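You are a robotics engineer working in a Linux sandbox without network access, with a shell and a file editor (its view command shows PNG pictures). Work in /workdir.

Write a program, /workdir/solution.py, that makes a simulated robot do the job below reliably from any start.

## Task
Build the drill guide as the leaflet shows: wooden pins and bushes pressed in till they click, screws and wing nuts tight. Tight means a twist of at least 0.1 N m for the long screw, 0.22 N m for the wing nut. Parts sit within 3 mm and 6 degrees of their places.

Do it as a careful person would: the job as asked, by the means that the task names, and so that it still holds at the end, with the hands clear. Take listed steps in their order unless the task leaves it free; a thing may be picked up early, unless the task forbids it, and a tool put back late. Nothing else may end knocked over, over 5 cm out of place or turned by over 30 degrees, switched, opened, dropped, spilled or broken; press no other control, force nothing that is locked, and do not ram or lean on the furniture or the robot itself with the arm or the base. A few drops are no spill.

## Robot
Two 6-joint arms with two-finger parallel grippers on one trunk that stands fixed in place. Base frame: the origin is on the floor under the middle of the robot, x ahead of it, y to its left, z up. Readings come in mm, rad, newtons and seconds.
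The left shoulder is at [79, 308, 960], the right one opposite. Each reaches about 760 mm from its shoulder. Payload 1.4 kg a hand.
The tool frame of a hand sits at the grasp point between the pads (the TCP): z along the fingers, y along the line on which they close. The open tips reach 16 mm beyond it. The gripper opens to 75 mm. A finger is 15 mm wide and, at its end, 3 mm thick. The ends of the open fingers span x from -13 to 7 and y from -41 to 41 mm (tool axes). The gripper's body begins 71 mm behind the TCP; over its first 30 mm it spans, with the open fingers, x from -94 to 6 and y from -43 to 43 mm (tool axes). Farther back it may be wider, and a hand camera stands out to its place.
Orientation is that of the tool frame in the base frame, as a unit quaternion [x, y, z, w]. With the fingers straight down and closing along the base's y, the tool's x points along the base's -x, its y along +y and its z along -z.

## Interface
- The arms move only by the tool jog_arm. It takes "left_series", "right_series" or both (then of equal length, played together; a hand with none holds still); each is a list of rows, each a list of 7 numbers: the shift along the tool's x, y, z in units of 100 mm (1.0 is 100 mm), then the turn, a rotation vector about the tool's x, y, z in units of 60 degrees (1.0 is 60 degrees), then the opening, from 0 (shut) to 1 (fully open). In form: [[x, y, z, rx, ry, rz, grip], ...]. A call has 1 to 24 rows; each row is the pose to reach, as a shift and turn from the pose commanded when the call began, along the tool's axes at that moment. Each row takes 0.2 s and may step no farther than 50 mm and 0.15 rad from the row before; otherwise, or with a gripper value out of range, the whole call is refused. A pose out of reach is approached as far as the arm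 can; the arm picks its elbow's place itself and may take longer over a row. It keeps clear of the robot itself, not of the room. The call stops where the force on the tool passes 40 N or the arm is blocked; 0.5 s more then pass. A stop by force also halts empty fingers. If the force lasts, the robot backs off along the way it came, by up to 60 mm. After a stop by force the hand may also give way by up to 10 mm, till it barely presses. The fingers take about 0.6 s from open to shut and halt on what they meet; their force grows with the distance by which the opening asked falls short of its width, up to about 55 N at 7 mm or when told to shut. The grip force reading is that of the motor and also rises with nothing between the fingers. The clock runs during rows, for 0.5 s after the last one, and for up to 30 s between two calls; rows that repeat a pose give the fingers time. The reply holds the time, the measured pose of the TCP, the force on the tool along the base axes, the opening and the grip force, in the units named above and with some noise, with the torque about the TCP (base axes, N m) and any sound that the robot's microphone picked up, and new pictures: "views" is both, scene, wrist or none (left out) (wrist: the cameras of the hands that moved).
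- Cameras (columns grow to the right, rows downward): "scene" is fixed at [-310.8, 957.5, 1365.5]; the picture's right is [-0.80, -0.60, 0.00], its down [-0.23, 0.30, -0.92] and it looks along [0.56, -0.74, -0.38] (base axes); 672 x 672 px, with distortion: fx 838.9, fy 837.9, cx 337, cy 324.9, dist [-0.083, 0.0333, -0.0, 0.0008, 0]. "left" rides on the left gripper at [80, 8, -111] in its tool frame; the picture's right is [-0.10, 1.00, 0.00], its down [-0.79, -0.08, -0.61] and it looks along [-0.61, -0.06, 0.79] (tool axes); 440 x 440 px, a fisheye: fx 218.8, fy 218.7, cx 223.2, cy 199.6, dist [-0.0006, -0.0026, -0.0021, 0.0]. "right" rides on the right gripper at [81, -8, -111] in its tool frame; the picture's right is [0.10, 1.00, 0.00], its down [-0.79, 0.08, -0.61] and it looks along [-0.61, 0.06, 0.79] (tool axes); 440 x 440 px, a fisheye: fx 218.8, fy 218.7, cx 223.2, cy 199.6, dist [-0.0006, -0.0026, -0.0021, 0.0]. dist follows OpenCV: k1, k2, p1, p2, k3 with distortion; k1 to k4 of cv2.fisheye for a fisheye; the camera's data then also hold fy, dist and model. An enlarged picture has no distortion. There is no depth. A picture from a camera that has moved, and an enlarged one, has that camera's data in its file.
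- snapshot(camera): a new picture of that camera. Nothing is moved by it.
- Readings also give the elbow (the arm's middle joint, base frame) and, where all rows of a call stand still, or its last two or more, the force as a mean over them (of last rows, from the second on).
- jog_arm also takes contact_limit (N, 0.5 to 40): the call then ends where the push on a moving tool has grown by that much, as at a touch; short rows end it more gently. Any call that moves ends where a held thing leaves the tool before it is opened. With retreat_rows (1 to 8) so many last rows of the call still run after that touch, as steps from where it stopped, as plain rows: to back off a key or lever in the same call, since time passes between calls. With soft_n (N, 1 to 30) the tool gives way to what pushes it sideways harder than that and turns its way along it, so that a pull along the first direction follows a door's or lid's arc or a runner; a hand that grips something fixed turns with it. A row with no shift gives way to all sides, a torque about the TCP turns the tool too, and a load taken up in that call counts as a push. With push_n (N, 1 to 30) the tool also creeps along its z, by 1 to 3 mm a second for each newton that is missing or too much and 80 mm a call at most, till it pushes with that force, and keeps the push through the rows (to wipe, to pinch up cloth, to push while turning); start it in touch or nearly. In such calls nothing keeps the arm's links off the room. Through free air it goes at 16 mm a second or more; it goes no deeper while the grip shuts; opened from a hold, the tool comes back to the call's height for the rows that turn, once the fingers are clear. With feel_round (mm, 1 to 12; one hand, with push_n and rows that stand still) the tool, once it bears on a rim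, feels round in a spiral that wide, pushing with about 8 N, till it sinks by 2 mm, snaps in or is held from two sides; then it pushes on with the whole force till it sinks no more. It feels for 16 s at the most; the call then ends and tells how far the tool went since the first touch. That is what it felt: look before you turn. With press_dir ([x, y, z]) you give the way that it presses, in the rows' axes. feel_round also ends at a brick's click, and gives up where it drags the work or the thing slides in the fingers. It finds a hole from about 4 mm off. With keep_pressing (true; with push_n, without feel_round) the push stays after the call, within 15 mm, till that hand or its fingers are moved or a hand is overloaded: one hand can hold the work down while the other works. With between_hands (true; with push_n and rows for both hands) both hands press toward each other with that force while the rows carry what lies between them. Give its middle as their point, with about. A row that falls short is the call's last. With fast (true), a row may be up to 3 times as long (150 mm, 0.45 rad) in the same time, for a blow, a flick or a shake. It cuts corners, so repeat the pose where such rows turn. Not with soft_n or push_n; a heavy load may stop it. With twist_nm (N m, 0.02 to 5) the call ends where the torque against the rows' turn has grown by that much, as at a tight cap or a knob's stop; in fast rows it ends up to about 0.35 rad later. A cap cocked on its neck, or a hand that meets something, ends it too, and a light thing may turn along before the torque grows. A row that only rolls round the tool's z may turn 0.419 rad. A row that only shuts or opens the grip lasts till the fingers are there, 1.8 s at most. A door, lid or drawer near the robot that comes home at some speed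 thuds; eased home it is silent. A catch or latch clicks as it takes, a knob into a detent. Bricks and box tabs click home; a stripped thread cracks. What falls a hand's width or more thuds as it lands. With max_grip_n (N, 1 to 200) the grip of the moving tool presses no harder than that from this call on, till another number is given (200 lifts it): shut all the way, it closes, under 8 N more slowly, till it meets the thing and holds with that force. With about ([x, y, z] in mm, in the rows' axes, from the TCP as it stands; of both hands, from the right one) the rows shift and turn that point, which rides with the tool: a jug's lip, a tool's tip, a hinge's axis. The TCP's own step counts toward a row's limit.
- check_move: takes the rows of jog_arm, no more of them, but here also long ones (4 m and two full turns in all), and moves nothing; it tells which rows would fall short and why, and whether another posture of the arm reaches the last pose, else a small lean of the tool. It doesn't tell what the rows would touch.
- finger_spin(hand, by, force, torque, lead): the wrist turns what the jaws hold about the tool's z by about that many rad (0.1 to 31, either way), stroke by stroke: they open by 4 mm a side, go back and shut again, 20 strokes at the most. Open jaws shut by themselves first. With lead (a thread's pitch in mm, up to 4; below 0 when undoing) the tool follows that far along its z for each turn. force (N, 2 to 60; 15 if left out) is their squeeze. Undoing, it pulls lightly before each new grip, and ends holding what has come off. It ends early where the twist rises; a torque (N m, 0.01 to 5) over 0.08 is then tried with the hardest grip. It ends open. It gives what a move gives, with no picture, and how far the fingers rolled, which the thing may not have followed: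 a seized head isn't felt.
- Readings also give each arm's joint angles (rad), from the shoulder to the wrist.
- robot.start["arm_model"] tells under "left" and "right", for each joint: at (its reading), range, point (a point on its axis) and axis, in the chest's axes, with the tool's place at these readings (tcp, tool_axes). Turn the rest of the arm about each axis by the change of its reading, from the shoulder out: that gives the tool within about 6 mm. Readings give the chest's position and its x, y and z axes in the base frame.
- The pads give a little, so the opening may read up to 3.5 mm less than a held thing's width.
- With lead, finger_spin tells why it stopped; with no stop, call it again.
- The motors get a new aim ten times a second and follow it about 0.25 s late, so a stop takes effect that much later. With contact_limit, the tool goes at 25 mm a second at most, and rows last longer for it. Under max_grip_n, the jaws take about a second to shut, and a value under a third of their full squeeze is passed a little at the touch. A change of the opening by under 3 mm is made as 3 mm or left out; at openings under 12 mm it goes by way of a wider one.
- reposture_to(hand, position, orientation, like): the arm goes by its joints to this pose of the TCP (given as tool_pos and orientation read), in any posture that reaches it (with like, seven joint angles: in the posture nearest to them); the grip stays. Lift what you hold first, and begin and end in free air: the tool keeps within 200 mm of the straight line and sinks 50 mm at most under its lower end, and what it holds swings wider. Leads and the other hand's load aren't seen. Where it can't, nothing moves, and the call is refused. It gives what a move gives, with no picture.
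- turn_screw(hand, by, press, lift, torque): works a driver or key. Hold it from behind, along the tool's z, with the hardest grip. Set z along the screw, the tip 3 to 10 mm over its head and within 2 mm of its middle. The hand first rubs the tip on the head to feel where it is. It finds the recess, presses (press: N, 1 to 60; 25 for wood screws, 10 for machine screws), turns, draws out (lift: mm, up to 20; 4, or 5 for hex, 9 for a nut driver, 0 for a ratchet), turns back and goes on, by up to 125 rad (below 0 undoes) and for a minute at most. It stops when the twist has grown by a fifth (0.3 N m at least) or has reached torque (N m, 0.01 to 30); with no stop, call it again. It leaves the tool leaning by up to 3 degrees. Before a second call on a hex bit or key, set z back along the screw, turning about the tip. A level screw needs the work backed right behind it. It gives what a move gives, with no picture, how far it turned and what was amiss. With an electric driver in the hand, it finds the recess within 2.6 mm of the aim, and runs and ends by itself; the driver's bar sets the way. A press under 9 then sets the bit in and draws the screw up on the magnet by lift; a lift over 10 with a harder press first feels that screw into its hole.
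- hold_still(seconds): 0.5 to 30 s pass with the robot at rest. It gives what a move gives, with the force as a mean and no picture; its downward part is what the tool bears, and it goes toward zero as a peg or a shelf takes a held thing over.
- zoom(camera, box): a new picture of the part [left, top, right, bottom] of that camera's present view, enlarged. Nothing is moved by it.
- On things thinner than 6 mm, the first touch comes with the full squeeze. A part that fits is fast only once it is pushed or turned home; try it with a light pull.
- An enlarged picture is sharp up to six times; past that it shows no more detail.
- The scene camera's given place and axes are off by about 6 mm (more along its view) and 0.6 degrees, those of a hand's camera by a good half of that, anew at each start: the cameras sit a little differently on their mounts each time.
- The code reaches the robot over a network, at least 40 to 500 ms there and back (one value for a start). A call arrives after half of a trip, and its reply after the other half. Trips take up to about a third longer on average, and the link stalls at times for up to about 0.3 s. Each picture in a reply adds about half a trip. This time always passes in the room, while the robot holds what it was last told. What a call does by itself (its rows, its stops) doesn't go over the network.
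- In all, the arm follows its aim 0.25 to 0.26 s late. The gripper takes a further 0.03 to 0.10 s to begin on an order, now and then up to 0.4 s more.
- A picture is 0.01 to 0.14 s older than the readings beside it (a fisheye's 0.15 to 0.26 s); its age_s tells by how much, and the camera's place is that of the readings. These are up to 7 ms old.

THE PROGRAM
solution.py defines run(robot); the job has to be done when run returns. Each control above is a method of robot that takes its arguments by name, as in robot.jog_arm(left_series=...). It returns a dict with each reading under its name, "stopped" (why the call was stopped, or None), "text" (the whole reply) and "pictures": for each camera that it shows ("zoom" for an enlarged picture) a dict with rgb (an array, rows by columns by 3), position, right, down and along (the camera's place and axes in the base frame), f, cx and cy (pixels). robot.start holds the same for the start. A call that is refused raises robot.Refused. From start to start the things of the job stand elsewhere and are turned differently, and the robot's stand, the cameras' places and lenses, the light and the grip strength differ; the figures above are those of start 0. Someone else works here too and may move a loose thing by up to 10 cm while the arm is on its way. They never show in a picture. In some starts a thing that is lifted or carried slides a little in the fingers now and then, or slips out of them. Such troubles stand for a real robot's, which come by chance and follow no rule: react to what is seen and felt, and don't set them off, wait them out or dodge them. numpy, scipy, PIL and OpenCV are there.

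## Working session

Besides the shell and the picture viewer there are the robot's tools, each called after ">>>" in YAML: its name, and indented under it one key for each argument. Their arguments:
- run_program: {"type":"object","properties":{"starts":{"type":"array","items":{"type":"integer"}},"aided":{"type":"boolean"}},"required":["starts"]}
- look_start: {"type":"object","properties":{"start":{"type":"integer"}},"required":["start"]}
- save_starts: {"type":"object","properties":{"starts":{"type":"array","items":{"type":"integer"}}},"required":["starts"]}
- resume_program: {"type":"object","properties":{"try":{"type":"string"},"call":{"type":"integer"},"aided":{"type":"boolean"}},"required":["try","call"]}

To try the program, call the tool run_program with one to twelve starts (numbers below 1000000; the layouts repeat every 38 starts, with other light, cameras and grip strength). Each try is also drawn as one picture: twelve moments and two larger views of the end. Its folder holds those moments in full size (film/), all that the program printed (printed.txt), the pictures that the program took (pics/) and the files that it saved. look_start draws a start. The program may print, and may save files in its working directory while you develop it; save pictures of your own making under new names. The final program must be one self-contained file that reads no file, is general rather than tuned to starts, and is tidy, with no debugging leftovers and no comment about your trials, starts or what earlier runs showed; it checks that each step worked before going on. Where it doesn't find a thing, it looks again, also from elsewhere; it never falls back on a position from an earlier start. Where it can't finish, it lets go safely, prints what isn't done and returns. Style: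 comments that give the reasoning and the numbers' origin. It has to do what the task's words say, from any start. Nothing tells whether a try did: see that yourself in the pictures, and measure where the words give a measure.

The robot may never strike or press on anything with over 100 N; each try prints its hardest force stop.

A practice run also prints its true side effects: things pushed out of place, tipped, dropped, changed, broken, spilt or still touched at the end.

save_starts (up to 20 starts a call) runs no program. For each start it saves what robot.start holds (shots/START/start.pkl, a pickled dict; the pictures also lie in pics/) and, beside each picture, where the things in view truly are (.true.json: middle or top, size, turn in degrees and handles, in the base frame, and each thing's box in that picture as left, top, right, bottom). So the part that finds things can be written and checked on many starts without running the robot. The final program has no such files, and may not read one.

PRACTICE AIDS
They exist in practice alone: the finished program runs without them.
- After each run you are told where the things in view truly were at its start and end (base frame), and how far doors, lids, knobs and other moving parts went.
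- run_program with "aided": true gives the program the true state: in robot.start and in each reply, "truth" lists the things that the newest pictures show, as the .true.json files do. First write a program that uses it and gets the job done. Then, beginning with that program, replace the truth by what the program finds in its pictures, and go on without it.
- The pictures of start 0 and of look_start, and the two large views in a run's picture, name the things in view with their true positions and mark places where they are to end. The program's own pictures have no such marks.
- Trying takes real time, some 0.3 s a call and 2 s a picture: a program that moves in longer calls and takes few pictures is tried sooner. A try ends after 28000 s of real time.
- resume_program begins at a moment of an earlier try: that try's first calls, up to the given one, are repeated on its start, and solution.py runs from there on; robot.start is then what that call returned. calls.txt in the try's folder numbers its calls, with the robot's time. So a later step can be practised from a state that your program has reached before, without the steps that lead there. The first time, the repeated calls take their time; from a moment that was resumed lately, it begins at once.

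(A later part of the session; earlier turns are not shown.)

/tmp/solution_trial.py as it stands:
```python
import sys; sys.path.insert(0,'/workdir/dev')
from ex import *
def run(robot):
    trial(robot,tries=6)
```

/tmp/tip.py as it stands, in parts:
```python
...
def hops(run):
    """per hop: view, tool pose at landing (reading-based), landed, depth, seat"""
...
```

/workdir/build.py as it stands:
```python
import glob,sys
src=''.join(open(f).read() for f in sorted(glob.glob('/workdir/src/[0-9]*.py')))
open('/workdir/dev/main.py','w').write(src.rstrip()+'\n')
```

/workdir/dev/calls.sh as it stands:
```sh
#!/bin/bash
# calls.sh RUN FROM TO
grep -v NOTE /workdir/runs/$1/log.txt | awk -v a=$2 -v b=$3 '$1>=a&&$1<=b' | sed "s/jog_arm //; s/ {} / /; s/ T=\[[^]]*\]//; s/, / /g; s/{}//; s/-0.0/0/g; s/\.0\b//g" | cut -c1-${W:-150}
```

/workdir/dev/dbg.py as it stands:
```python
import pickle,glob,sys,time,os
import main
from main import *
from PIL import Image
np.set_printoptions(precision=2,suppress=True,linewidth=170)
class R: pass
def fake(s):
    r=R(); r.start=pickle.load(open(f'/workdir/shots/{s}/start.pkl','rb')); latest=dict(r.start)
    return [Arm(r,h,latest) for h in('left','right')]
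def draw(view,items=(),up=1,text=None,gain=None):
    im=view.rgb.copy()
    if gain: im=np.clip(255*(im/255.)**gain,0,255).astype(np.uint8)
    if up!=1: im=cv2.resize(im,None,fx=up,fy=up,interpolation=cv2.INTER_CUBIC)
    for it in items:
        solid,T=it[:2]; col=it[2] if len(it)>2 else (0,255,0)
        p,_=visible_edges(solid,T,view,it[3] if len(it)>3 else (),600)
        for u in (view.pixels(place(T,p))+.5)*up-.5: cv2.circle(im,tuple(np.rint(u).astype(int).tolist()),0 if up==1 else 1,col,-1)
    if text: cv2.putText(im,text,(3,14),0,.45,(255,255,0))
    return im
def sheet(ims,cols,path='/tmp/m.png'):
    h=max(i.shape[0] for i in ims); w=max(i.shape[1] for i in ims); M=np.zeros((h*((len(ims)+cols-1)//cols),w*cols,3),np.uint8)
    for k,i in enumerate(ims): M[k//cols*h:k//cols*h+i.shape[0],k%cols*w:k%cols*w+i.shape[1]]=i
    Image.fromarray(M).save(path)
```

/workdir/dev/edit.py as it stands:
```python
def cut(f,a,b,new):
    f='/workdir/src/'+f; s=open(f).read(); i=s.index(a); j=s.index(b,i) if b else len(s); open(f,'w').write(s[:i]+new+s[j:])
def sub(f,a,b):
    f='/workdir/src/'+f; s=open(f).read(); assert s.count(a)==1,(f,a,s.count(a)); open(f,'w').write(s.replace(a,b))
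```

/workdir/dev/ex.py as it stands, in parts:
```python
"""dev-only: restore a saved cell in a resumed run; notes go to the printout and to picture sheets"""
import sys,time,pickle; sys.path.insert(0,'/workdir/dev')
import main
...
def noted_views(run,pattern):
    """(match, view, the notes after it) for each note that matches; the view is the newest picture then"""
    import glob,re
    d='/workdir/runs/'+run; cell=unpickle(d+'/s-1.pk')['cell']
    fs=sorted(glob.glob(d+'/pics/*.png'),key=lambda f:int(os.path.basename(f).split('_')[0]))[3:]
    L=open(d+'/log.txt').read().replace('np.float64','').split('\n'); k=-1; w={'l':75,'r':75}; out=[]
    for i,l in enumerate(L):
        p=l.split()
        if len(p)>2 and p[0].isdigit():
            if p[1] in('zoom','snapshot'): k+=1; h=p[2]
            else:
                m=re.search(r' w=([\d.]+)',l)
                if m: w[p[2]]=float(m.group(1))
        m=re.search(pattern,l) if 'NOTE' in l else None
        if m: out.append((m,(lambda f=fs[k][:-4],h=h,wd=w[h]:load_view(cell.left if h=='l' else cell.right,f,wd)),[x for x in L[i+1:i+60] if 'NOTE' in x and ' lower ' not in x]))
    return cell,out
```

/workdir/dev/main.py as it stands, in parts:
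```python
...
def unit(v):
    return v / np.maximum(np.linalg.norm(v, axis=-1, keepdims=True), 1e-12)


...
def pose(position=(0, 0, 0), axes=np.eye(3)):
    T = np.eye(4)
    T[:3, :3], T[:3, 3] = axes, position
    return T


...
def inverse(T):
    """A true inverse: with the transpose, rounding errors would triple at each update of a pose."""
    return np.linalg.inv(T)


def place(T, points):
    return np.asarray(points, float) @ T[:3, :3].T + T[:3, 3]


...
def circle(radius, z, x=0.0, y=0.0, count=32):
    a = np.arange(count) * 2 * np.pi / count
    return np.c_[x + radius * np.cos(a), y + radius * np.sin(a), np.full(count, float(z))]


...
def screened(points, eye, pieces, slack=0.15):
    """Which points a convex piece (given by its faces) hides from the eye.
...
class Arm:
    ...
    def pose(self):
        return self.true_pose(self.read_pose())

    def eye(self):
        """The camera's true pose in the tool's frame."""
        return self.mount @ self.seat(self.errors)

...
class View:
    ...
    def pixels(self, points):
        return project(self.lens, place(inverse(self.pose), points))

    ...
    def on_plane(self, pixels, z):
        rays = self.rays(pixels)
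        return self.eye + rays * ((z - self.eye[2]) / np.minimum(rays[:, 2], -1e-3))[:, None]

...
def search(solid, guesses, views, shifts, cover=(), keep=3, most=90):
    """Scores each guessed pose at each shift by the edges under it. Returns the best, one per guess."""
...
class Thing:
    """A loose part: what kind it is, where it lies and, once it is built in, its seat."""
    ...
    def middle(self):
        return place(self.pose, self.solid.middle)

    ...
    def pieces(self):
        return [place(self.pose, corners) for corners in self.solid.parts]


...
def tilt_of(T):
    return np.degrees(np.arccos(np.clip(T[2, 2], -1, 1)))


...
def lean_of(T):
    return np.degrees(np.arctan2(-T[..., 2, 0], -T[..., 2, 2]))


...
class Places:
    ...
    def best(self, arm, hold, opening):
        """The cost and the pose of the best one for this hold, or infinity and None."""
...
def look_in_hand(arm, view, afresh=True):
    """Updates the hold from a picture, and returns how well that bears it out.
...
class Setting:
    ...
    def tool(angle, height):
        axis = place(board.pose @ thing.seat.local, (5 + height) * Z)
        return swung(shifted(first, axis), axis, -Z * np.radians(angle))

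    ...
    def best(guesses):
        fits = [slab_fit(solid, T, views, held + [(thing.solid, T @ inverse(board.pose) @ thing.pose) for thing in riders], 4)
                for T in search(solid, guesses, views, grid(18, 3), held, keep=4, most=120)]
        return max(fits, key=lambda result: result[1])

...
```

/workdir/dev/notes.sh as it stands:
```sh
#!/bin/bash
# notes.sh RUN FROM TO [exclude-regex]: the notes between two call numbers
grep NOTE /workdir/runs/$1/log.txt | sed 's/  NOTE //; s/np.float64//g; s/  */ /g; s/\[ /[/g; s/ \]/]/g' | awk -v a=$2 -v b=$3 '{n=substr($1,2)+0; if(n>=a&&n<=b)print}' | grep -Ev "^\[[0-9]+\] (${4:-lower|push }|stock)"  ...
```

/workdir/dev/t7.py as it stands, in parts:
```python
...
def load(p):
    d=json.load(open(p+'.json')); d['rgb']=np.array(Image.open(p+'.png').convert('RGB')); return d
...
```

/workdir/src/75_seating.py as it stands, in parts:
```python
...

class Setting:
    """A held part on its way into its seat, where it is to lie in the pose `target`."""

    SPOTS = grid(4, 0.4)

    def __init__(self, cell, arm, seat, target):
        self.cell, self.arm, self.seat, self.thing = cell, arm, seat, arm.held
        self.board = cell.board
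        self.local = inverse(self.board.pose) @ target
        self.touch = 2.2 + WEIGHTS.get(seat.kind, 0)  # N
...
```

View /tmp/m.png

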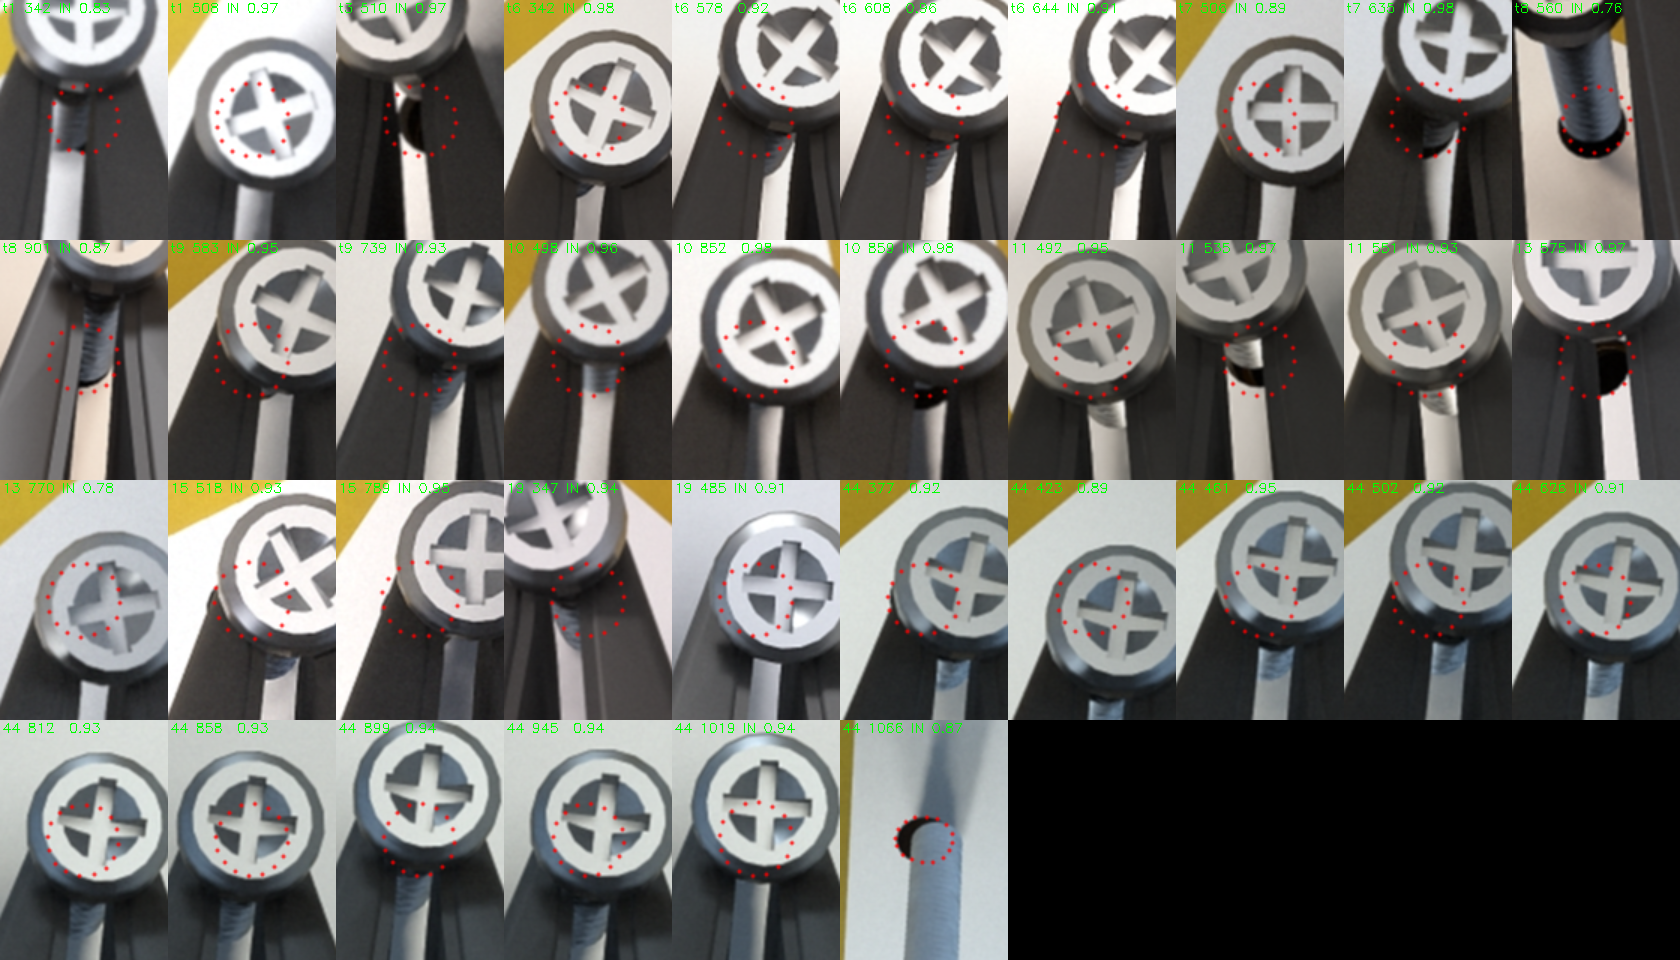

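```bash
cd /workdir && export OMP_NUM_THREADS=1; cat > /tmp/tip3.py <<'E'
import sys,re,pickle; sys.path.insert(0,'/workdir/dev')
from ex import *
R=pickle.load(open('/tmp/hops.pk','rb')); ims=[]
for i,r in enumerate(R):
    v=r['view']
    if v.opening>5: continue
    h=r['landed'][2]-r['move'][2]; ztip=r['mouth'][2]+h
    closing=v.tool[:3,1]; level=unit(np.cross(closing,Z)); level*=np.sign(level@(v.eye-v.tool[:3,3]))  # towards the robot
    pad=place(v.tool,(2,0,13))
    # rays through the finger gap
    line=pad+np.outer(np.arange(0,12,0.05),level)
    lat=np.arange(-2.5,2.51,0.1)
    g=cv2.GaussianBlur(v.rgb.astype(np.float32).mean(2),(0,0),1.0)
    px=np.array([v.pixels(line+a*closing) for a in lat]); prof=map_coordinates(g,np.moveaxis(px,-1,0)[::-1],order=1)
    k=cv2.blur(prof[:,-50:].mean(1)[:,None],(1,11))[:,0].argmax(); p=prof[max(k-3,0):k+4].mean(0)
    white=np.median(p[-40:]); j=np.nonzero(p<0.72*white)[0]; j=j[-1] if len(j) else 0
    pt=v.on_plane(px[k,j][None],ztip+0.8)[0]
    # the tip's axis lies in the fingers' plane
    side=(pt-pad)@closing; centre=pt-side*closing-level*np.sqrt(max(9-side**2,2))
    land=centre+r['move']-r['mouth']
    rim=v.pixels((r['mouth']+3.4*level)[None])[0]
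    print(r['run'][-2:],r['n'],'IN' if r['depth']>1.3 else '  ','lean %.0f'%lean_of(v.tool),'h %.1f'%h,'edge %.1f side %.1f'%(j*0.05,side),'rim-edge px %.0f'%(rim-px[k,j])[1],'| logged along %.1f lat %.1f | tip along %.1f lat %.1f'%(r['landed']@level,r['landed']@closing,land@level,land@closing))
    im=v.rgb.copy(); cv2.circle(im,tuple(px[k,j].astype(int).tolist()),2,(0,255,0),-1); c=px[k,j]
    crop=cv2.getRectSubPix(im,(90,120),(float(c[0]),float(c[1]))); cv2.putText(crop,f"{r['run'][-2:]} {r['n']}",(2,12),0,0.45,(0,255,0),1); ims.append(crop)
while len(ims)%16: ims.append(ims[0]*0)
cv2.imwrite('/tmp/m.png',np.vstack([np.hstack(ims[i:i+16]) for i in range(0,len(ims),16)])[...,::-1])
E
python /tmp/tip3.py
```

```text
t1 342 IN lean -46 h 7.3 edge 4.3 side 0.1 rim-edge px 1 | logged along -0.4 lat 0.6 | tip along -1.7 lat -1.2
t1 508 IN lean -34 h 3.3 edge 7.1 side -2.1 rim-edge px 26 | logged along 0.4 lat 0.3 | tip along 6.1 lat -0.4
t3 510 IN lean -36 h 4.3 edge 5.6 side -2.2 rim-edge px 6 | logged along 0.1 lat 0.3 | tip along 6.0 lat 0.3
t6 342 IN lean -39 h 4.5 edge 3.1 side 1.7 rim-edge px -26 | logged along -0.0 lat -0.3 | tip along 1.2 lat -1.0
t6 578    lean -40 h 4.4 edge 3.8 side 2.6 rim-edge px -5 | logged along -0.2 lat 0.8 | tip along 3.0 lat 1.4
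t6 586    lean -40 h 1.1 edge 3.6 side 2.6 rim-edge px -6 | logged along 0.0 lat -1.8 | tip along 2.9 lat -1.4
t6 591    lean -40 h 0.8 edge 3.7 side 2.6 rim-edge px -8 | logged along 1.2 lat 1.2 | tip along 3.8 lat 1.3
t6 599    lean -40 h 0.7 edge 3.6 side 2.6 rim-edge px -17 | logged along -0.9 lat -0.0 | tip along 2.0 lat 0.6
t6 608    lean -40 h 1.1 edge 3.8 side 2.6 rim-edge px -11 | logged along 0.6 lat -1.8 | tip along 3.9 lat -1.0
t6 616    lean -40 h 0.6 edge 3.7 side 2.6 rim-edge px -7 | logged along 2.2 lat 0.6 | tip along 4.9 lat 1.5
t6 639    lean -40 h 4.4 edge 5.6 side 2.4 rim-edge px 3 | logged along 0.2 lat -0.8 | tip along 4.9 lat 0.3
t6 644 IN lean -40 h 3.5 edge 4.0 side 2.5 rim-edge px -14 | logged along -2.1 lat -0.7 | tip along 1.0 lat 0.1
t7 506 IN lean -33 h 4.3 edge 9.6 side -1.9 rim-edge px 27 | logged along -0.0 lat 0.5 | tip along 5.6 lat 2.1
t7 627    lean -41 h 0.8 edge 1.7 side 1.8 rim-edge px -1 | logged along -0.4 lat 0.8 | tip along -0.9 lat 1.7
t7 635 IN lean -40 h 0.5 edge 2.2 side 1.8 rim-edge px 9 | logged along 0.6 lat -1.0 | tip along 1.3 lat -0.1
t8 901 IN lean -50 h -0.2 edge 6.6 side 1.5 rim-edge px 8 | logged along -0.1 lat -1.9 | tip along -0.1 lat -1.6
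t9 583 IN lean -36 h 4.9 edge 3.9 side 0.1 rim-edge px -1 | logged along -0.6 lat 0.0 | tip along -0.6 lat 1.3
t9 739 IN lean -41 h 1.3 edge 3.3 side 1.8 rim-edge px -4 | logged along 0.5 lat -1.5 | tip along -0.0 lat -0.4
10 498 IN lean -40 h 5.1 edge 1.4 side 0.5 rim-edge px 5 | logged along 0.0 lat 0.2 | tip along -0.8 lat 0.3
10 852    lean -38 h 0.7 edge 1.9 side 2.1 rim-edge px -6 | logged along -0.2 lat 0.7 | tip along -0.1 lat 1.1
10 859 IN lean -38 h 0.1 edge 3.2 side 2.1 rim-edge px -3 | logged along 1.0 lat -1.9 | tip along 2.5 lat -1.7
11 474    lean -36 h 3.2 edge 9.7 side -4.0 rim-edge px 71 | logged along 0.4 lat -0.2 | tip along 9.1 lat -0.2
11 483    lean -36 h 0.1 edge 3.1 side -1.9 rim-edge px -11 | logged along 0.4 lat -0.6 | tip along 2.5 lat -0.3
11 492    lean -37 h 0.1 edge 3.2 side -1.8 rim-edge px -15 | logged along 1.2 lat 1.2 | tip along 3.3 lat 1.5
11 500    lean -36 h 0.9 edge 3.3 side -1.8 rim-edge px -17 | logged along -2.0 lat 1.7 | tip along 0.3 lat 2.2
11 508    lean -37 h 0.7 edge 3.3 side -1.8 rim-edge px 4 | logged along -1.0 lat -1.1 | tip along 1.2 lat -0.9
11 517    lean -37 h 0.2 edge 3.3 side -1.8 rim-edge px -1 | logged along 1.7 lat -0.6 | tip along 3.9 lat -0.6
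11 535    lean -37 h 5.6 edge 4.8 side -1.8 rim-edge px 11 | logged along 0.4 lat 0.3 | tip along 3.8 lat -0.1
11 543    lean -38 h 0.2 edge 3.3 side -1.8 rim-edge px -11 | logged along -0.1 lat 1.9 | tip along 1.4 lat 1.8
11 551 IN lean -38 h -0.0 edge 3.2 side -1.8 rim-edge px -7 | logged along -2.3 lat 0.9 | tip along -1.0 lat 0.8
13 575 IN lean -38 h 4.4 edge 7.6 side -2.3 rim-edge px 3 | logged along -0.1 lat -0.5 | tip along 5.4 lat 1.2
13 770 IN lean -32 h 5.1 edge 8.1 side -1.1 rim-edge px 16 | logged along 0.1 lat -0.1 | tip along 4.4 lat 0.1
15 518 IN lean -33 h 0.2 edge 9.2 side 4.3 rim-edge px 42 | logged along -0.3 lat -1.0 | tip along 6.1 lat 0.4
15 771    lean -33 h 1.1 edge 9.0 side -1.6 rim-edge px 55 | logged along 0.3 lat -0.2 | tip along 5.8 lat 1.7
15 779    lean -33 h 2.5 edge 9.0 side -1.6 rim-edge px 54 | logged along -0.1 lat 0.7 | tip along 4.9 lat 2.4
15 789 IN lean -33 h 1.1 edge 9.0 side -1.6 rim-edge px 50 | logged along -1.0 lat -1.0 | tip along 4.6 lat 0.6
19 315    lean -42 h 1.5 edge 4.9 side -2.9 rim-edge px 13 | logged along -0.7 lat 0.3 | tip along 2.1 lat 2.0
19 326    lean -42 h 0.4 edge 4.2 side -2.9 rim-edge px -7 | logged along 0.5 lat -0.8 | tip along 2.4 lat 1.1
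19 335    lean -42 h -0.1 edge 4.4 side -2.9 rim-edge px -5 | logged along 0.1 lat 1.0 | tip along 2.2 lat 2.8
19 347 IN lean -43 h -0.0 edge 4.5 side -2.9 rim-edge px -2 | logged along -0.6 lat -1.7 | tip along 1.0 lat 0.2
19 485 IN lean -32 h 0.3 edge 5.7 side 3.1 rim-edge px 15 | logged along -0.6 lat -0.5 | tip along 3.1 lat 0.7
44 356    lean -33 h 5.7 edge 9.2 side -1.4 rim-edge px 15 | logged along 1.2 lat -1.8 | tip along 6.8 lat -0.9
44 367    lean -34 h -0.2 edge 9.7 side 3.8 rim-edge px 55 | logged along -1.5 lat 1.5 | tip along 5.9 lat 2.4
44 377    lean -34 h 4.1 edge 9.2 side -2.1 rim-edge px 33 | logged along 0.4 lat 0.8 | tip along 6.5 lat 1.9
44 383    lean -34 h 1.0 edge 9.2 side -2.1 rim-edge px 26 | logged along -0.5 lat -0.4 | tip along 5.6 lat 1.1
44 393    lean -34 h 0.1 edge 9.5 side -2.1 rim-edge px 39 | logged along 2.4 lat 0.4 | tip along 8.6 lat 1.7
44 404    lean -34 h 4.7 edge 9.8 side -1.1 rim-edge px 47 | logged along -2.3 lat -1.1 | tip along 3.6 lat -0.3
44 423    lean -35 h 4.1 edge 9.6 side -2.1 rim-edge px 9 | logged along 0.9 lat -1.1 | tip along 7.6 lat -0.3
44 430    lean -35 h 1.7 edge 9.9 side -0.9 rim-edge px 49 | logged along 0.3 lat 2.1 | tip along 6.9 lat 3.0
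44 442    lean -35 h 0.0 edge 9.6 side -2.1 rim-edge px 38 | logged along 0.4 lat -1.9 | tip along 7.2 lat -0.5
44 453    lean -35 h 1.1 edge 9.7 side -2.1 rim-edge px 39 | logged along -1.9 lat 0.3 | tip along 4.9 lat 1.6
44 461    lean -35 h 4.5 edge 10.1 side -0.9 rim-edge px 47 | logged along 0.3 lat 2.5 | tip along 6.9 lat 3.4
44 468    lean -35 h 1.5 edge 9.8 side -2.1 rim-edge px 42 | logged along 1.9 lat -0.7 | tip along 8.9 lat 0.6
44 487    lean -36 h 5.5 edge 4.6 side -0.0 rim-edge px -48 | logged along -0.1 lat -0.8 | tip along 3.8 lat -0.1
44 494    lean -36 h 0.9 edge 4.5 side 0.1 rim-edge px -18 | logged along 0.8 lat -1.8 | tip along 4.8 lat -0.7
44 502    lean -36 h 3.4 edge 4.4 side -0.0 rim-edge px -22 | logged along -1.4 lat 1.3 | tip along 2.4 lat 2.3
44 512    lean -36 h 3.9 edge 2.4 side -0.0 rim-edge px 1 | logged along 2.2 lat 1.2 | tip along 3.9 lat 2.6
44 523    lean -36 h 3.9 edge 4.8 side 0.1 rim-edge px -30 | logged along 2.1 lat -1.7 | tip along 6.3 lat -0.4
44 532    lean -36 h 0.6 edge 10.0 side -2.1 rim-edge px 36 | logged along 2.7 lat 1.1 | tip along 10.1 lat 2.5
44 626 IN lean -36 h 5.1 edge 4.2 side 0.1 rim-edge px -41 | logged along -0.6 lat 0.2 | tip along 3.2 lat 0.9
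44 783    lean -33 h 4.8 edge 8.2 side 0.2 rim-edge px 40 | logged along 0.3 lat -0.5 | tip along 2.8 lat -0.1
44 792    lean -33 h 0.4 edge 8.2 side 0.2 rim-edge px 14 | logged along 0.1 lat 1.4 | tip along 2.4 lat 2.2
44 803    lean -34 h 0.1 edge 8.2 side 0.2 rim-edge px 14 | logged along -1.2 lat 0.6 | tip along 1.5 lat 0.8
44 812    lean -34 h 0.2 edge 8.2 side 0.2 rim-edge px 13 | logged along 1.4 lat -0.5 | tip along 4.4 lat -0.0
44 821    lean -34 h 2.0 edge 8.2 side 0.1 rim-edge px 34 | logged along -1.2 lat -1.5 | tip along 1.7 lat -1.2
44 831    lean -34 h 1.2 edge 8.3 side 0.2 rim-edge px 9 | logged along 1.4 lat 1.2 | tip along 4.4 lat 1.4
44 849    lean -34 h 4.9 edge 8.3 side 0.1 rim-edge px 47 | logged along -0.5 lat -1.8 | tip along 1.9 lat -0.9
44 858    lean -34 h -0.0 edge 8.4 side 0.2 rim-edge px 14 | logged along -1.7 lat 1.4 | tip along 1.2 lat 2.3
44 868    lean -34 h 0.1 edge 8.4 side 0.1 rim-edge px 12 | logged along 2.6 lat -0.6 | tip along 5.8 lat -0.1
44 877    lean -34 h -0.2 edge 8.4 side 0.1 rim-edge px 34 | logged along -1.8 lat -0.6 | tip along 1.4 lat 0.2
44 887    lean -34 h 2.0 edge 8.5 side 0.1 rim-edge px 9 | logged along 2.0 lat -1.8 | tip along 4.9 lat -1.2
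44 899    lean -35 h 0.9 edge 8.5 side -0.0 rim-edge px 35 | logged along -1.2 lat 2.8 | tip along 2.3 lat 3.9
44 918    lean -35 h 5.8 edge 8.6 side 0.1 rim-edge px 49 | logged along -0.7 lat -1.1 | tip along 3.0 lat 0.1
44 927    lean -35 h 0.4 edge 8.6 side 0.1 rim-edge px 18 | logged along 2.1 lat 2.6 | tip along 5.6 lat 3.7
44 936    lean -35 h 2.8 edge 8.7 side 0.2 rim-edge px 29 | logged along 0.4 lat 1.4 | tip along 4.3 lat 2.5
44 945    lean -35 h 0.8 edge 8.7 side 0.1 rim-edge px 16 | logged along 0.6 lat -2.5 | tip along 4.4 lat -1.3
44 953    lean -35 h 0.2 edge 8.7 side 0.2 rim-edge px 25 | logged along -2.7 lat 0.1 | tip along 1.1 lat 1.5
44 962    lean -35 h 0.5 edge 8.7 side 0.2 rim-edge px 9 | logged along 2.6 lat 0.5 | tip along 6.3 lat 2.2
44 1012    lean -33 h 3.6 edge 7.7 side -0.2 rim-edge px 38 | logged along 0.9 lat -0.8 | tip along 2.5 lat 0.0
44 1019 IN lean -33 h 4.5 edge 9.1 side -2.2 rim-edge px 41 | logged along -0.3 lat 0.6 | tip along 4.7 lat 1.5
```

View /tmp/m.png

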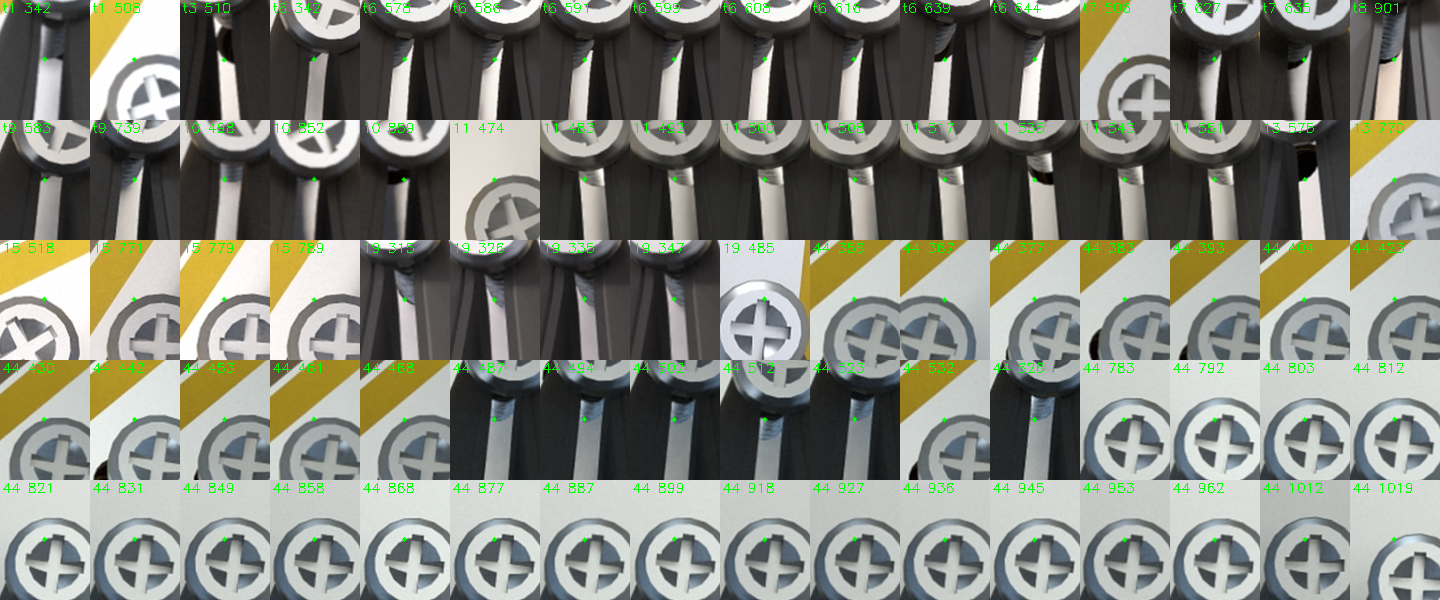

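```bash
cd /workdir && W=130 dev/notes.sh 078_start44 645 758 'lower|push |seek|work' | sed 's/ #.*//; s/stroke //' | head -60;  W=130 dev/notes.sh 078_start44 1081 1207 'lower|push |seek|work' | sed 's/ #.*//; s/stroke //'
```

```text
[645] high screw 0.81 [0.2 -0.5 5.]
[657] 9.50 21 [0. 0. 0.] [0.6 -0.2 -0.7] [-0.8 0.5 -0.2] 1.00 False
[661] 9.50 21 [-0. 0.2 0.] [0.1 0.5 1.2] [-1.1 1.9 -0.1] 0.10 False
[665] 9.50 21 [-0.2 0.9 0.] [0.2 0.7 0.3] [-0.6 1.5 0.2] 0.50 False
[669] 9.50 21 [-0.2 1.1 0.] [-0.5 2.1 -0.2] [0.3 1.1 0.5] 1.50 False
[673] 9.50 21 [-0.2 1.3 0.] [-0. 1.2 0.2] [-0.2 0.7 0.5] 3.30 False
[677] 9.50 21 [-0.2 1.1 0.] [-0.9 2.3 -0.4] [0.4 -0.1 -0.3] -0.20 False
[682] 9.50 21 [-0.4 1. 0.] [-0.2 0.9 -0.3] [-2.1 2. 0.2] 1.00 False
[686] 9.50 21 [-0.8 1.4 0.] [-1.1 1.9 -0.1] [-0.4 0.7 -0.] 0.30 False
[692] 9.50 21 [-0.8 1.3 0.] [-1.1 1.8 -0.4] [-0.3 0.5 -0.2] -0.60 False
[697] 9.50 21 [-0.8 1.2 0.] [-0.9 1.1 -0.4] [-1.2 1.4 0.2] 2.00 False
[701] 8.80 21 [-1. 1.2 0.] [-0.6 0.9 0.8] [-2.3 1.9 0.4] 0.20 False
[707] TROUBLE the screw is not home
[709] high screw 0.82 [-0.2 -0. 1.3]
[711] high screw 0.77 [0.4 -0.3 0.8]
[725] 9.20 21 [0. 0. 0.] [0.4 -0.2 -0.6] [-1.1 1.9 0.2] 0.30 False
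[730] 8.80 21 [-0.1 0.6 0.] [0.3 0.6 0.3] [-0.5 1.4 0.5] 0.50 False
[735] 9.00 7 [-0. 0.9 0.] [-0.3 1.9 -0.1] [1. 2.9 0.8] -0.20 True
[742] 9.20 0 [-0. 0.9 0.] [-0.3 1.7 -0.5] [-0.5 2.1 0.3] -2.60 True
[748] 9.20 0 [-0. 0.9 0.] [-0. 1.3 0.4] [-0.3 2.2 0.7] -0.10 True
[754] 9.00 0 [-0. 0.9 0.] [-0. 0.6 -0.4] [-0.1 0.7 -0.2] 3.10 True
[758] high screw 0.79 [0. -0.1 0.1]
[758] DONE 4 screw t=1254 cpu=96
[758] plan screw [443.1 -0.1 746.5] 87 [(8.0, 'r', 54, True), (23.1, 'l', 15, False)]
[1081] high screw 0.76 [-1.6 -0.5 5.2]
[1091] 10.10 11 [0. 0. 0.] [1.1 0.3 -0.4] [3.3 -7.3 0.7] 1.90 True
[1099] TROUBLE the screw is not home
[1102] high screw 0.80 [-0.1 0.4 6.9]
[1104] high screw 0.66 [-0.2 -0.4 4.9]
[1116] 9.50 21 [0. 0. 0.] [1.8 0.5 -0.2] [0.8 1.2 0.3] 0.50 False
[1122] 9.50 21 [0.8 0.6 0.] [1.3 0.4 0.1] [2. 0.8 0.5] 0.20 False
[1126] 9.50 21 [1.4 0.5 0.] [1.4 2.2 0.1] [1.5 1. 0.2] 2.30 False
[1132] 9.50 21 [1.3 1.2 0.] [1.1 2.3 0.3] [1.9 0.9 0.2] 2.50 False
[1138] 9.50 21 [1.4 1.4 0.] [1.2 2.3 0.] [1.7 1.4 0.3] 0.30 False
[1143] 9.50 21 [1.4 1.6 0.] [1. 3.1 -0.1] [2.8 0.2 0.6] 2.80 False
[1149] 9.50 21 [1.5 1.5 0.] [1.2 2.1 0.2] [1.9 1.8 0.3] -0.80 False
[1154] 9.50 21 [1.5 1.7 0.] [1.4 2.3 0.1] [4.1 -0.3 0.5] 1.80 False
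[1158] 9.50 21 [2.1 1.1 0.] [2.3 2. 0.] [1.7 2.6 0.4] 1.20 False
[1163] 9.50 21 [2.1 1.9 0.] [1.6 4. 0.3] [3.8 0.3 0.3] 0.20 False
[1169] 9.50 21 [2.2 1.9 0.] [1.5 3.2 0.1] [3.6 0.7 0.1] 0.10 False
[1173] 9.50 21 [2.3 1.8 0.] [2.2 2.8 -0.1] [1.8 2.4 0.] 0.00 False
[1179] 9.00 21 [2.1 2.3 0.] [1.3 2.3 0.4] [2.7 1.6 1.1] 2.50 False
[1184] 9.00 11 [2. 2. 0.] [1.4 4.2 0.1] [4.5 1.8 1.1] 1.20 True
[1191] 9.00 0 [2. 2. 0.] [2. 1.6 0.3] [2.1 1. 0.8] 0.50 True
[1197] 9.00 1 [2. 2. 0.] [1.6 3. -0.1] [1.9 2.4 0.5] -1.40 True
[1203] 9.00 1 [2. 2. 0.] [1.3 2.9 -0.] [1.7 2.7 0.8] -4.00 True
[1207] high screw 0.69 [0.6 1.3 -0.8]
[1207] DONE 5 screw t=1933 cpu=119
[1207] plan blue bush [581.4 136. 752.5] 0 [(1.0, 'l', 27, True)]
```

```bash
cd /workdir && grep -h "" /dev/null; for r in runs/07[0-8]_start* runs/06*_start*; do grep -H "NOTE.*TROUBLE.*\(slipped\|does not sit\|sooner\)" $r/log.txt 2>/dev/null | sed 's/runs.//; s/.log.txt: *NOTE//'; done; W=120 dev/notes.sh 078_start51 456 570 'lower|push ' | head -30; W=130 dev/calls.sh 078_start51 464 471 | sed 's/{.*//'
```

```text
072_start0 [472] TROUBLE the screw has slipped out of the fingers
072_start14 [1649] TROUBLE the blue bush has slipped out of the fingers
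072_start4 [1926] TROUBLE the stop block does not sit in the fingers as it was taken
072_start4 [2133] TROUBLE the stop block does not sit in the fingers as it was taken
072_start4 [2443] TROUBLE the stop block does not sit in the fingers as it was taken
073_start3 [543] TROUBLE the screw touches sooner than it could as it was taken
074_start11 [1842] TROUBLE the wing nut does not sit in the fingers as it was taken
074_start13 [1272] TROUBLE the red bush does not sit in the fingers as it was taken
074_start13 [1483] TROUBLE the red bush does not sit in the fingers as it was taken
074_start13 [1566] TROUBLE the red bush does not sit in the fingers as it was taken
074_start15 [1324] TROUBLE the red bush touches sooner than it could as it was taken
074_start15 [1370] TROUBLE the red bush touches sooner than it could as it was taken
074_start19 [1391] TROUBLE the washer has slipped out of the fingers
074_start3 [1488] TROUBLE the blue bush does not sit in the fingers as it was taken
074_start8 [2016] TROUBLE the washer has slipped out of the fingers
078_start51 [470] TROUBLE the fence has slipped out of the fingers
[456] work pin 0.95 [0.4 -0.2 0.] 0.45 #54
[456] high pin 0.92 [-0.3 -0.3 -0.7] #55
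[456] DONE 1 pin t=874 cpu=70
[456] plan fence [329.5 -91.6 752.6] 0 [(9.4, 'l', 42, True)]
[461] look fence 0.81 [-1.6 -0.6 0.3] 0.14 #56
[467] grip 29.50 30 [-0. -1. -0.8] [-0.1 0.8 -0.1]
[470] TROUBLE the fence has slipped out of the fingers
[483] seek 0.45 [1. 0.3 0.2] 0.18 #57
[488] look fence 0.35 [-4.4 8.5 0.] 0.00 #58
[490] look fence 0.31 [0.2 -6.2 0.] 2.05 #59
[567] look fence 0.00 [0. 0. 0.] 0.00 #60
[569] look fence 0.28 [3. -0.2 -0.] 2.05 #61
[569] TROUBLE the fence is nowhere to be seen
464 l n=2 [2 0.1 2.2 0 0 0 36] -> t=895.6 p=[426.4 10.9 770.5] F=[0.5 1.1 1.3] w=35.8/0 
465 l n=2 [1.9 0.4 2.3 -0.1 0 0.1 36] -> t=896.9 p=[426 11.1 767.1] F=[-0.9 0.2 0.9] w=35.8/0.1 
466 l n=3 [0 0 0 0 0 0 24] -> t=898.5 p=[426.8 11.1 767.3] F=[-2.8 0.5 1] w=29.5/54.4 
467 l n=3 [0 0 0 0 0 0 0] -> t=899.8 p=[426.8 11.1 767.2] F=[-2.3 1.1 0.6] w=29.5/54 
468 l n=10 [-30.5 6.8 -27.9 -0.9 -1.1 0.8 0] -> t=902.6 p=[428.3 9.6 798.1] F=[1 -0.9 -1.8] w=29.5/53.9 
469 l n=18 [-27.2 100.2 -17.8 -0.6 -0.2 0.1 0] -> t=907.2 p=[528.7 -1.1 842.5] F=[-0.1 0.5 -0.4] w=0/42.4 
470 reposture_to l n=0  
471 l n=3 [0 0 0 0 0 0 12] -> t=909.8 p=[528.5 -1.4 842.4] F=[0.3 0.4 0] w=12/0 
```

```bash
cd /workdir && cat > solution.py <<'E'
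import sys; sys.path.insert(0,'/workdir/dev')
from ex import *
def run(robot):
    open('a.txt','w').write('a')
    for _ in range(4): robot.hold_still(seconds=10)
    open('b.txt','w').write('b')
E
```

```text
(no output)
```

>>> run_program:
  starts: [0]

```text
start 0: the program ran to its end; ended at 43 s after 4 calls; force stops 0; side effects: none; picture: runs/079_start0/film.png
truly, at the start (base frame, mm): guide fence middle [455.0, -112.0, 752.0], turned -90.0 degrees; bush plate middle [385.0, -112.0, 748.0], turned -90.0 degrees; stop block middle [357.0, -311.0, 752.0], turned -12.0 degrees; wide washer middle [475.0, -362.0, 753.0], turned -90.0 degrees; stop block middle [573.0, -484.0, 752.0], turned -83.0 degrees; wide washer middle [475.0, -422.0, 753.0], turned -90.0 degrees; index pin middle [348.0, 77.0, 762.0], turned 179.0 degrees; blue drill bush middle [454.0, 331.0, 752.0], turned -91.0 degrees; red drill bush middle [500.0, 321.0, 752.0], turned 64.0 degrees; blue drill bush middle [352.0, 36.0, 752.0], turned -68.0 degrees; red drill bush middle [598.0, 149.0, 752.0], turned 95.0 degrees; blue drill bush middle [599.0, 211.0, 752.0], turned -165.0 degrees; red drill bush middle [368.0, 247.0, 752.0], turned -107.0 degrees; blue drill bush middle [341.0, 180.0, 752.0], turned -114.0 degrees; locating pin middle [525.0, 288.0, 764.0], turned -90.0 degrees; long screw middle [329.0, 219.0, 744.0], turned 108.0 degrees
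truly, at the end (base frame, mm): guide fence middle [455.0, -112.0, 752.0], turned -90.0 degrees; bush plate middle [385.0, -112.0, 748.0], turned -90.0 degrees; stop block middle [357.0, -311.0, 752.0], turned -12.0 degrees; wide washer middle [475.0, -362.0, 753.0], turned -90.0 degrees; stop block middle [573.0, -484.0, 752.0], turned -83.0 degrees; wide washer middle [475.0, -422.0, 753.0], turned -90.0 degrees; index pin middle [348.0, 77.0, 762.0], turned 179.0 degrees; blue drill bush middle [454.0, 331.0, 752.0], turned -91.0 degrees; red drill bush middle [500.0, 321.0, 752.0], turned 64.0 degrees; blue drill bush middle [352.0, 36.0, 752.0], turned -68.0 degrees; red drill bush middle [598.0, 149.0, 752.0], turned 95.0 degrees; blue drill bush middle [599.0, 211.0, 752.0], turned -165.0 degrees; red drill bush middle [368.0, 247.0, 752.0], turned -107.0 degrees; blue drill bush middle [341.0, 180.0, 752.0], turned -114.0 degrees; locating pin middle [525.0, 288.0, 764.0], turned -90.0 degrees; long screw middle [329.0, 219.0, 744.0], turned 108.0 degrees
```

>>> run_program:
  starts: [1]

```text
start 1: the program ran to its end; ended at 43 s after 4 calls; force stops 0; side effects: none; picture: runs/080_start1/film.png
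truly, at the start (base frame, mm): guide fence middle [355.0, -112.0, 752.0], turned -90.0 degrees; bush plate middle [285.0, -112.0, 748.0], turned -90.0 degrees; stop block middle [263.0, -304.0, 752.0], turned 74.0 degrees; wide washer middle [375.0, -362.0, 753.0], turned -90.0 degrees; stop block middle [256.0, -367.0, 752.0], turned 109.0 degrees; wide washer middle [375.0, -422.0, 753.0], turned -90.0 degrees; index pin middle [286.0, 70.0, 762.0], turned 119.0 degrees; blue drill bush middle [235.0, 220.0, 752.0], turned -147.0 degrees; red drill bush middle [265.0, 158.0, 752.0], turned 107.0 degrees; blue drill bush middle [332.0, 207.0, 753.0], turned -84.0 degrees; red drill bush middle [465.0, 236.0, 752.0], turned 31.0 degrees; blue drill bush middle [237.0, 305.0, 752.0], turned 131.0 degrees; red drill bush middle [379.0, 158.0, 752.0], turned 106.0 degrees; blue drill bush middle [230.0, 162.0, 752.0], turned 78.0 degrees; locating pin middle [425.0, 288.0, 764.0], turned -90.0 degrees; long screw middle [260.0, 34.0, 746.0], turned -19.0 degrees
truly, at the end (base frame, mm): guide fence middle [355.0, -112.0, 752.0], turned -90.0 degrees; bush plate middle [285.0, -112.0, 748.0], turned -90.0 degrees; stop block middle [263.0, -304.0, 752.0], turned 74.0 degrees; wide washer middle [375.0, -362.0, 753.0], turned -90.0 degrees; stop block middle [256.0, -367.0, 752.0], turned 109.0 degrees; wide washer middle [375.0, -422.0, 753.0], turned -90.0 degrees; index pin middle [286.0, 70.0, 762.0], turned 119.0 degrees; blue drill bush middle [235.0, 220.0, 752.0], turned -147.0 degrees; red drill bush middle [265.0, 158.0, 752.0], turned 107.0 degrees; blue drill bush middle [332.0, 207.0, 753.0], turned -84.0 degrees; red drill bush middle [465.0, 236.0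, 752.0], turned 31.0 degrees; blue drill bush middle [237.0, 305.0, 752.0], turned 131.0 degrees; red drill bush middle [379.0, 158.0, 752.0], turned 106.0 degrees; blue drill bush middle [230.0, 162.0, 752.0], turned 78.0 degrees; locating pin middle [425.0, 288.0, 764.0], turned -90.0 degrees; long screw middle [260.0, 34.0, 746.0], turned -19.0 degrees
```

```bash
cd /workdir && ls -l --time-style=full-iso runs/079*/?.txt runs/080*/?.txt
```

```text
-rw-r--r-- 1 agent agent 1 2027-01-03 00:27:59.978421075 +0000 runs/079_start0/a.txt
-rw-r--r-- 1 agent agent 1 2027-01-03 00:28:20.242316117 +0000 runs/079_start0/b.txt
-rw-r--r-- 1 agent agent 1 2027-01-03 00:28:42.781860964 +0000 runs/080_start1/a.txt
-rw-r--r-- 1 agent agent 1 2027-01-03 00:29:02.431471053 +0000 runs/080_start1/b.txt
```

```bash
cd /workdir && export OMP_NUM_THREADS=1; cp /tmp/solution_trial.py solution.py; python - <<'E'
import sys; sys.path.insert(0,'dev')
from edit import *
sub('75_seating.py','''class Setting:
''','''def tip_offset(arm, view):
    """How far the tip of a held screw is from where its head makes it seem to be.

    Seen nearly end on, the head does not show a tilt of some degrees. But unless the head hides
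    it, the tip's end stands out against the plate in the gap between the fingers.
    """
    T, closing = view.tool @ arm.hold, view.tool[:3, 1]
    tip, outward = place(T, 0.8 * Z), unit(np.cross(closing, Z))
    outward *= np.sign(outward @ view.pose[:3, 1])
    gripped = place(T, Z * place(inverse(arm.hold), 14 * Z)[2])
    line = gripped + np.outer(np.arange(0, 16, 0.1), outward)
    pixels = np.array([view.pixels(line + side * closing) for side in np.arange(-1.2, 1.3, 0.2)])
    brightness = map_coordinates(np.log(view.rgb.mean(2) + 10), pixels.T[::-1], order=1).T
    strip = 2 + np.convolve(brightness[:, -60:].mean(1), np.ones(5), "valid").argmax()
    profile, points = brightness[strip - 2:strip + 3].mean(0), view.on_plane(pixels[strip], tip[2])
    # The tip is 6 mm thick; the strip passes beside its middle.
    offsets = (points - tip) @ outward - np.sqrt(np.maximum(3 ** 2 - ((points - tip) @ closing) ** 2, 4))
    first = screened(place(inverse(T), points), place(inverse(T), view.eye), arm.held.solid.pieces[1:]).nonzero()[0].max(initial=0)
    steps = [i for i in range(first + 6, len(profile) - 4) if offsets[i] < 6.5 and profile[i + 3] - profile[i - 3] > 0.13]
    global DBG; DBG = profile, first, offsets, pixels[strip], steps  # DEV
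    return outward * (offsets[steps[-1] - 2] if steps else min(offsets[first], 0))


class Setting:
''')
E
python build.py; cat > /tmp/tip4.py <<'E'
import sys,re,pickle; sys.path.insert(0,'/workdir/dev')
from ex import *
main.note=lambda *a:None
ims=[]
for run in sys.argv[1:]:
    cell,out=noted_views(run,r'\[(\d+)\] in hand screw')
    for m,load,after in out:
        a=[x for x in after if ' push ' not in x]
        k=[i for i,x in enumerate(a[:4]) if ' felt ' in x]
        if not k: continue
        res=''
        for x in a[k[0]+1:]:
            if ' felt ' in x or 'TROUBLE' in x: break
            h=re.search(r' hop \[(.*?)\] (-?[\d.]+)',x)
            if h: res+=' !'+h[1] if float(h[2])>1.3 else '.'
        v=load(); arm=v.arm
        if v.opening>5: continue
        arm.held=Thing('screw',np.eye(4)); best=None
        for h in (26,20):
            arm.hold=inverse(v.tool)@pose(place(v.tool,(2,0,13))-h*Z)
            try: s=look_in_hand(arm,v)
            except Trouble: s=0
            if best is None or s>best[0]+0.03: best=(s,arm.hold)
        arm.hold=best[1]; T=v.tool@arm.hold
        # undo the fit's slide along the ray, as the touch does
        off=tip_offset(arm,v); profile,first,offsets,px,steps=main.DBG
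        print(run[-2:],m[1],'%.2f'%best[0],'lean %.0f'%lean_of(v.tool),'tilt %.1f'%tilt_of(T),'offset',off,'hidden below %.1f'%offsets[first],len(steps),res)
        im=v.rgb.copy(); c=px[first]
        if steps: cv2.circle(im,tuple(px[steps[-1]-2].astype(int).tolist()),2,(0,255,0),-1)
        cv2.circle(im,tuple(c.astype(int).tolist()),1,(255,0,0),-1); cv2.circle(im,tuple(px[-1].astype(int).tolist()),1,(255,0,0),-1)
        crop=cv2.resize(cv2.getRectSubPix(im,(70,130),(float(c[0]),float(c[1])+40)),None,fx=2,fy=2); cv2.putText(crop,f"{run[-2:]} {m[1]}",(2,12),0,0.45,(0,255,0),1)
        for i in range(len(px)): cv2.circle(crop,(int(np.clip(130+60*(profile[i]-profile[-30]),0,139)),int(2*(px[i,1]-c[1]+25))),0,(255,255,0),-1)
        ims.append(crop)
while len(ims)%11: ims.append(ims[0]*0)
cv2.imwrite('/tmp/m.png',np.vstack([np.hstack(ims[i:i+11]) for i in range(0,len(ims),11)])[...,::-1])
E
sed -i 's/L\[i+1:i+60\]/L[i+1:i+200]/' dev/ex.py; python /tmp/tip4.py 074_start{1,3,6,7,8,9,10,11,13,15,19} 078_start44
```

```text
t1 332 0.97 lean -40 tilt 6.6 offset [ 0. -0. -0.] hidden below -6.5 18  ! -0.1  -0.6 -12.2
t1 498 0.98 lean -34 tilt 0.1 offset [-1.7  3.   0. ] hidden below 3.0 1  !  0.   -0.5 -16. 
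t3 500 0.98 lean -35 tilt 0.9 offset [ 1.4  5.2 -0. ] hidden below 1.0 16  ! -0.2   0.2 -15.9
t6 333 0.97 lean -37 tilt 0.3 offset [-1.9  1.9  0. ] hidden below 0.5 11  !  0.1   0.1 -18.5
t6 567 0.97 lean -38 tilt 4.4 offset [-0.  -4.7  0. ] hidden below -2.5 36 ......
t6 628 0.97 lean -40 tilt 4.3 offset [-0.  -1.3  0. ] hidden below -3.0 18 . ! -0.4   2.1 -16.4
t7 495 0.97 lean -32 tilt 2.8 offset [-0.  0.  0.] hidden below 0.9 0  ! -0.5  -0.3 -18.9
t7 617 0.92 lean -40 tilt 0.4 offset [-0.1 -0.5  0. ] hidden below -2.2 17 . ! -1.   -0.4 -15.4
t8 894 0.70 lean -40 tilt 2.8 offset [ 0.  -3.7  0. ] hidden below -4.3 30  ! -1.9   0.1 -18.3
t9 574 0.95 lean -36 tilt 0.5 offset [-0.1  0.1  0. ] hidden below -0.7 4  !  0.3  -0.6 -12.6
t9 730 0.94 lean -41 tilt 1.2 offset [-0.  -0.2  0. ] hidden below -3.4 25  ! -1.2  -0.2 -15.7
10 490 0.97 lean -37 tilt 3.5 offset [ 0.1 -0.2 -0. ] hidden below -2.9 9  !  0.    0.  -13.5
10 840 0.96 lean -38 tilt 0.4 offset [-0.2 -0.6  0. ] hidden below 0.2 1 . ! -2.3  -0.4 -16.7
11 466 0.97 lean -34 tilt 0.7 offset [ 1.2  4.5 -0. ] hidden below 2.1 16 ......
11 527 0.98 lean -36 tilt 0.8 offset [ 0.9  3.4 -0. ] hidden below 0.6 15 .. ! -1.2  -2.1 -16.8
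13 566 0.97 lean -38 tilt 0.3 offset [ 0.  2. -0.] hidden below 0.9 7  !  0.7  -0.1 -18. 
13 759 0.94 lean -31 tilt 0.8 offset [-2.4  2.4  0. ] hidden below 2.9 2  ! -0.   -0.1 -16.2
15 506 0.95 lean -32 tilt 0.8 offset [-5.3  3.3  0. ] hidden below 3.0 9  !  0.1   0.8 -14.7
15 760 0.97 lean -31 tilt 3.6 offset [-0.8  1.5  0. ] hidden below 1.1 2 .. !  0.    1.1 -16.2
19 304 0.89 lean -36 tilt 1.8 offset [-4.4 -4.4  0. ] hidden below -0.4 21 ... ! -0.8   1.7 -17.8
19 476 0.94 lean -31 tilt 0.3 offset [-0.  -5.3  0. ] hidden below 4.8 2  ! -0.4  -0.6 -16.5
44 346 0.94 lean -32 tilt 1.3 offset [-4.3  4.4  0. ] hidden below 2.2 16 ......
44 414 0.93 lean -33 tilt 1.3 offset [-3.8  3.8  0. ] hidden below 0.9 13 ......
44 476 0.94 lean -35 tilt 1.2 offset [-3.4  3.4  0. ] hidden below 0.1 14 ......
44 615 0.96 lean -34 tilt 1.1 offset [-3.2  3.2  0. ] hidden below 0.2 12  !  0.2  -0.6 -18.4
44 773 0.96 lean -33 tilt 4.4 offset [ 0.  -3.6  0. ] hidden below 0.4 15 ......
44 840 0.95 lean -34 tilt 4.6 offset [ 0.  -3.2  0. ] hidden below -0.8 22 ......
44 909 0.93 lean -34 tilt 4.2 offset [ 0.  -4.1  0. ] hidden below -0.5 23 ......
44 1003 0.96 lean -32 tilt 4.1 offset [ 0.1 -6.2  0. ] hidden below -0.2 25 . ! 0.6 -0.3 -3.7
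```

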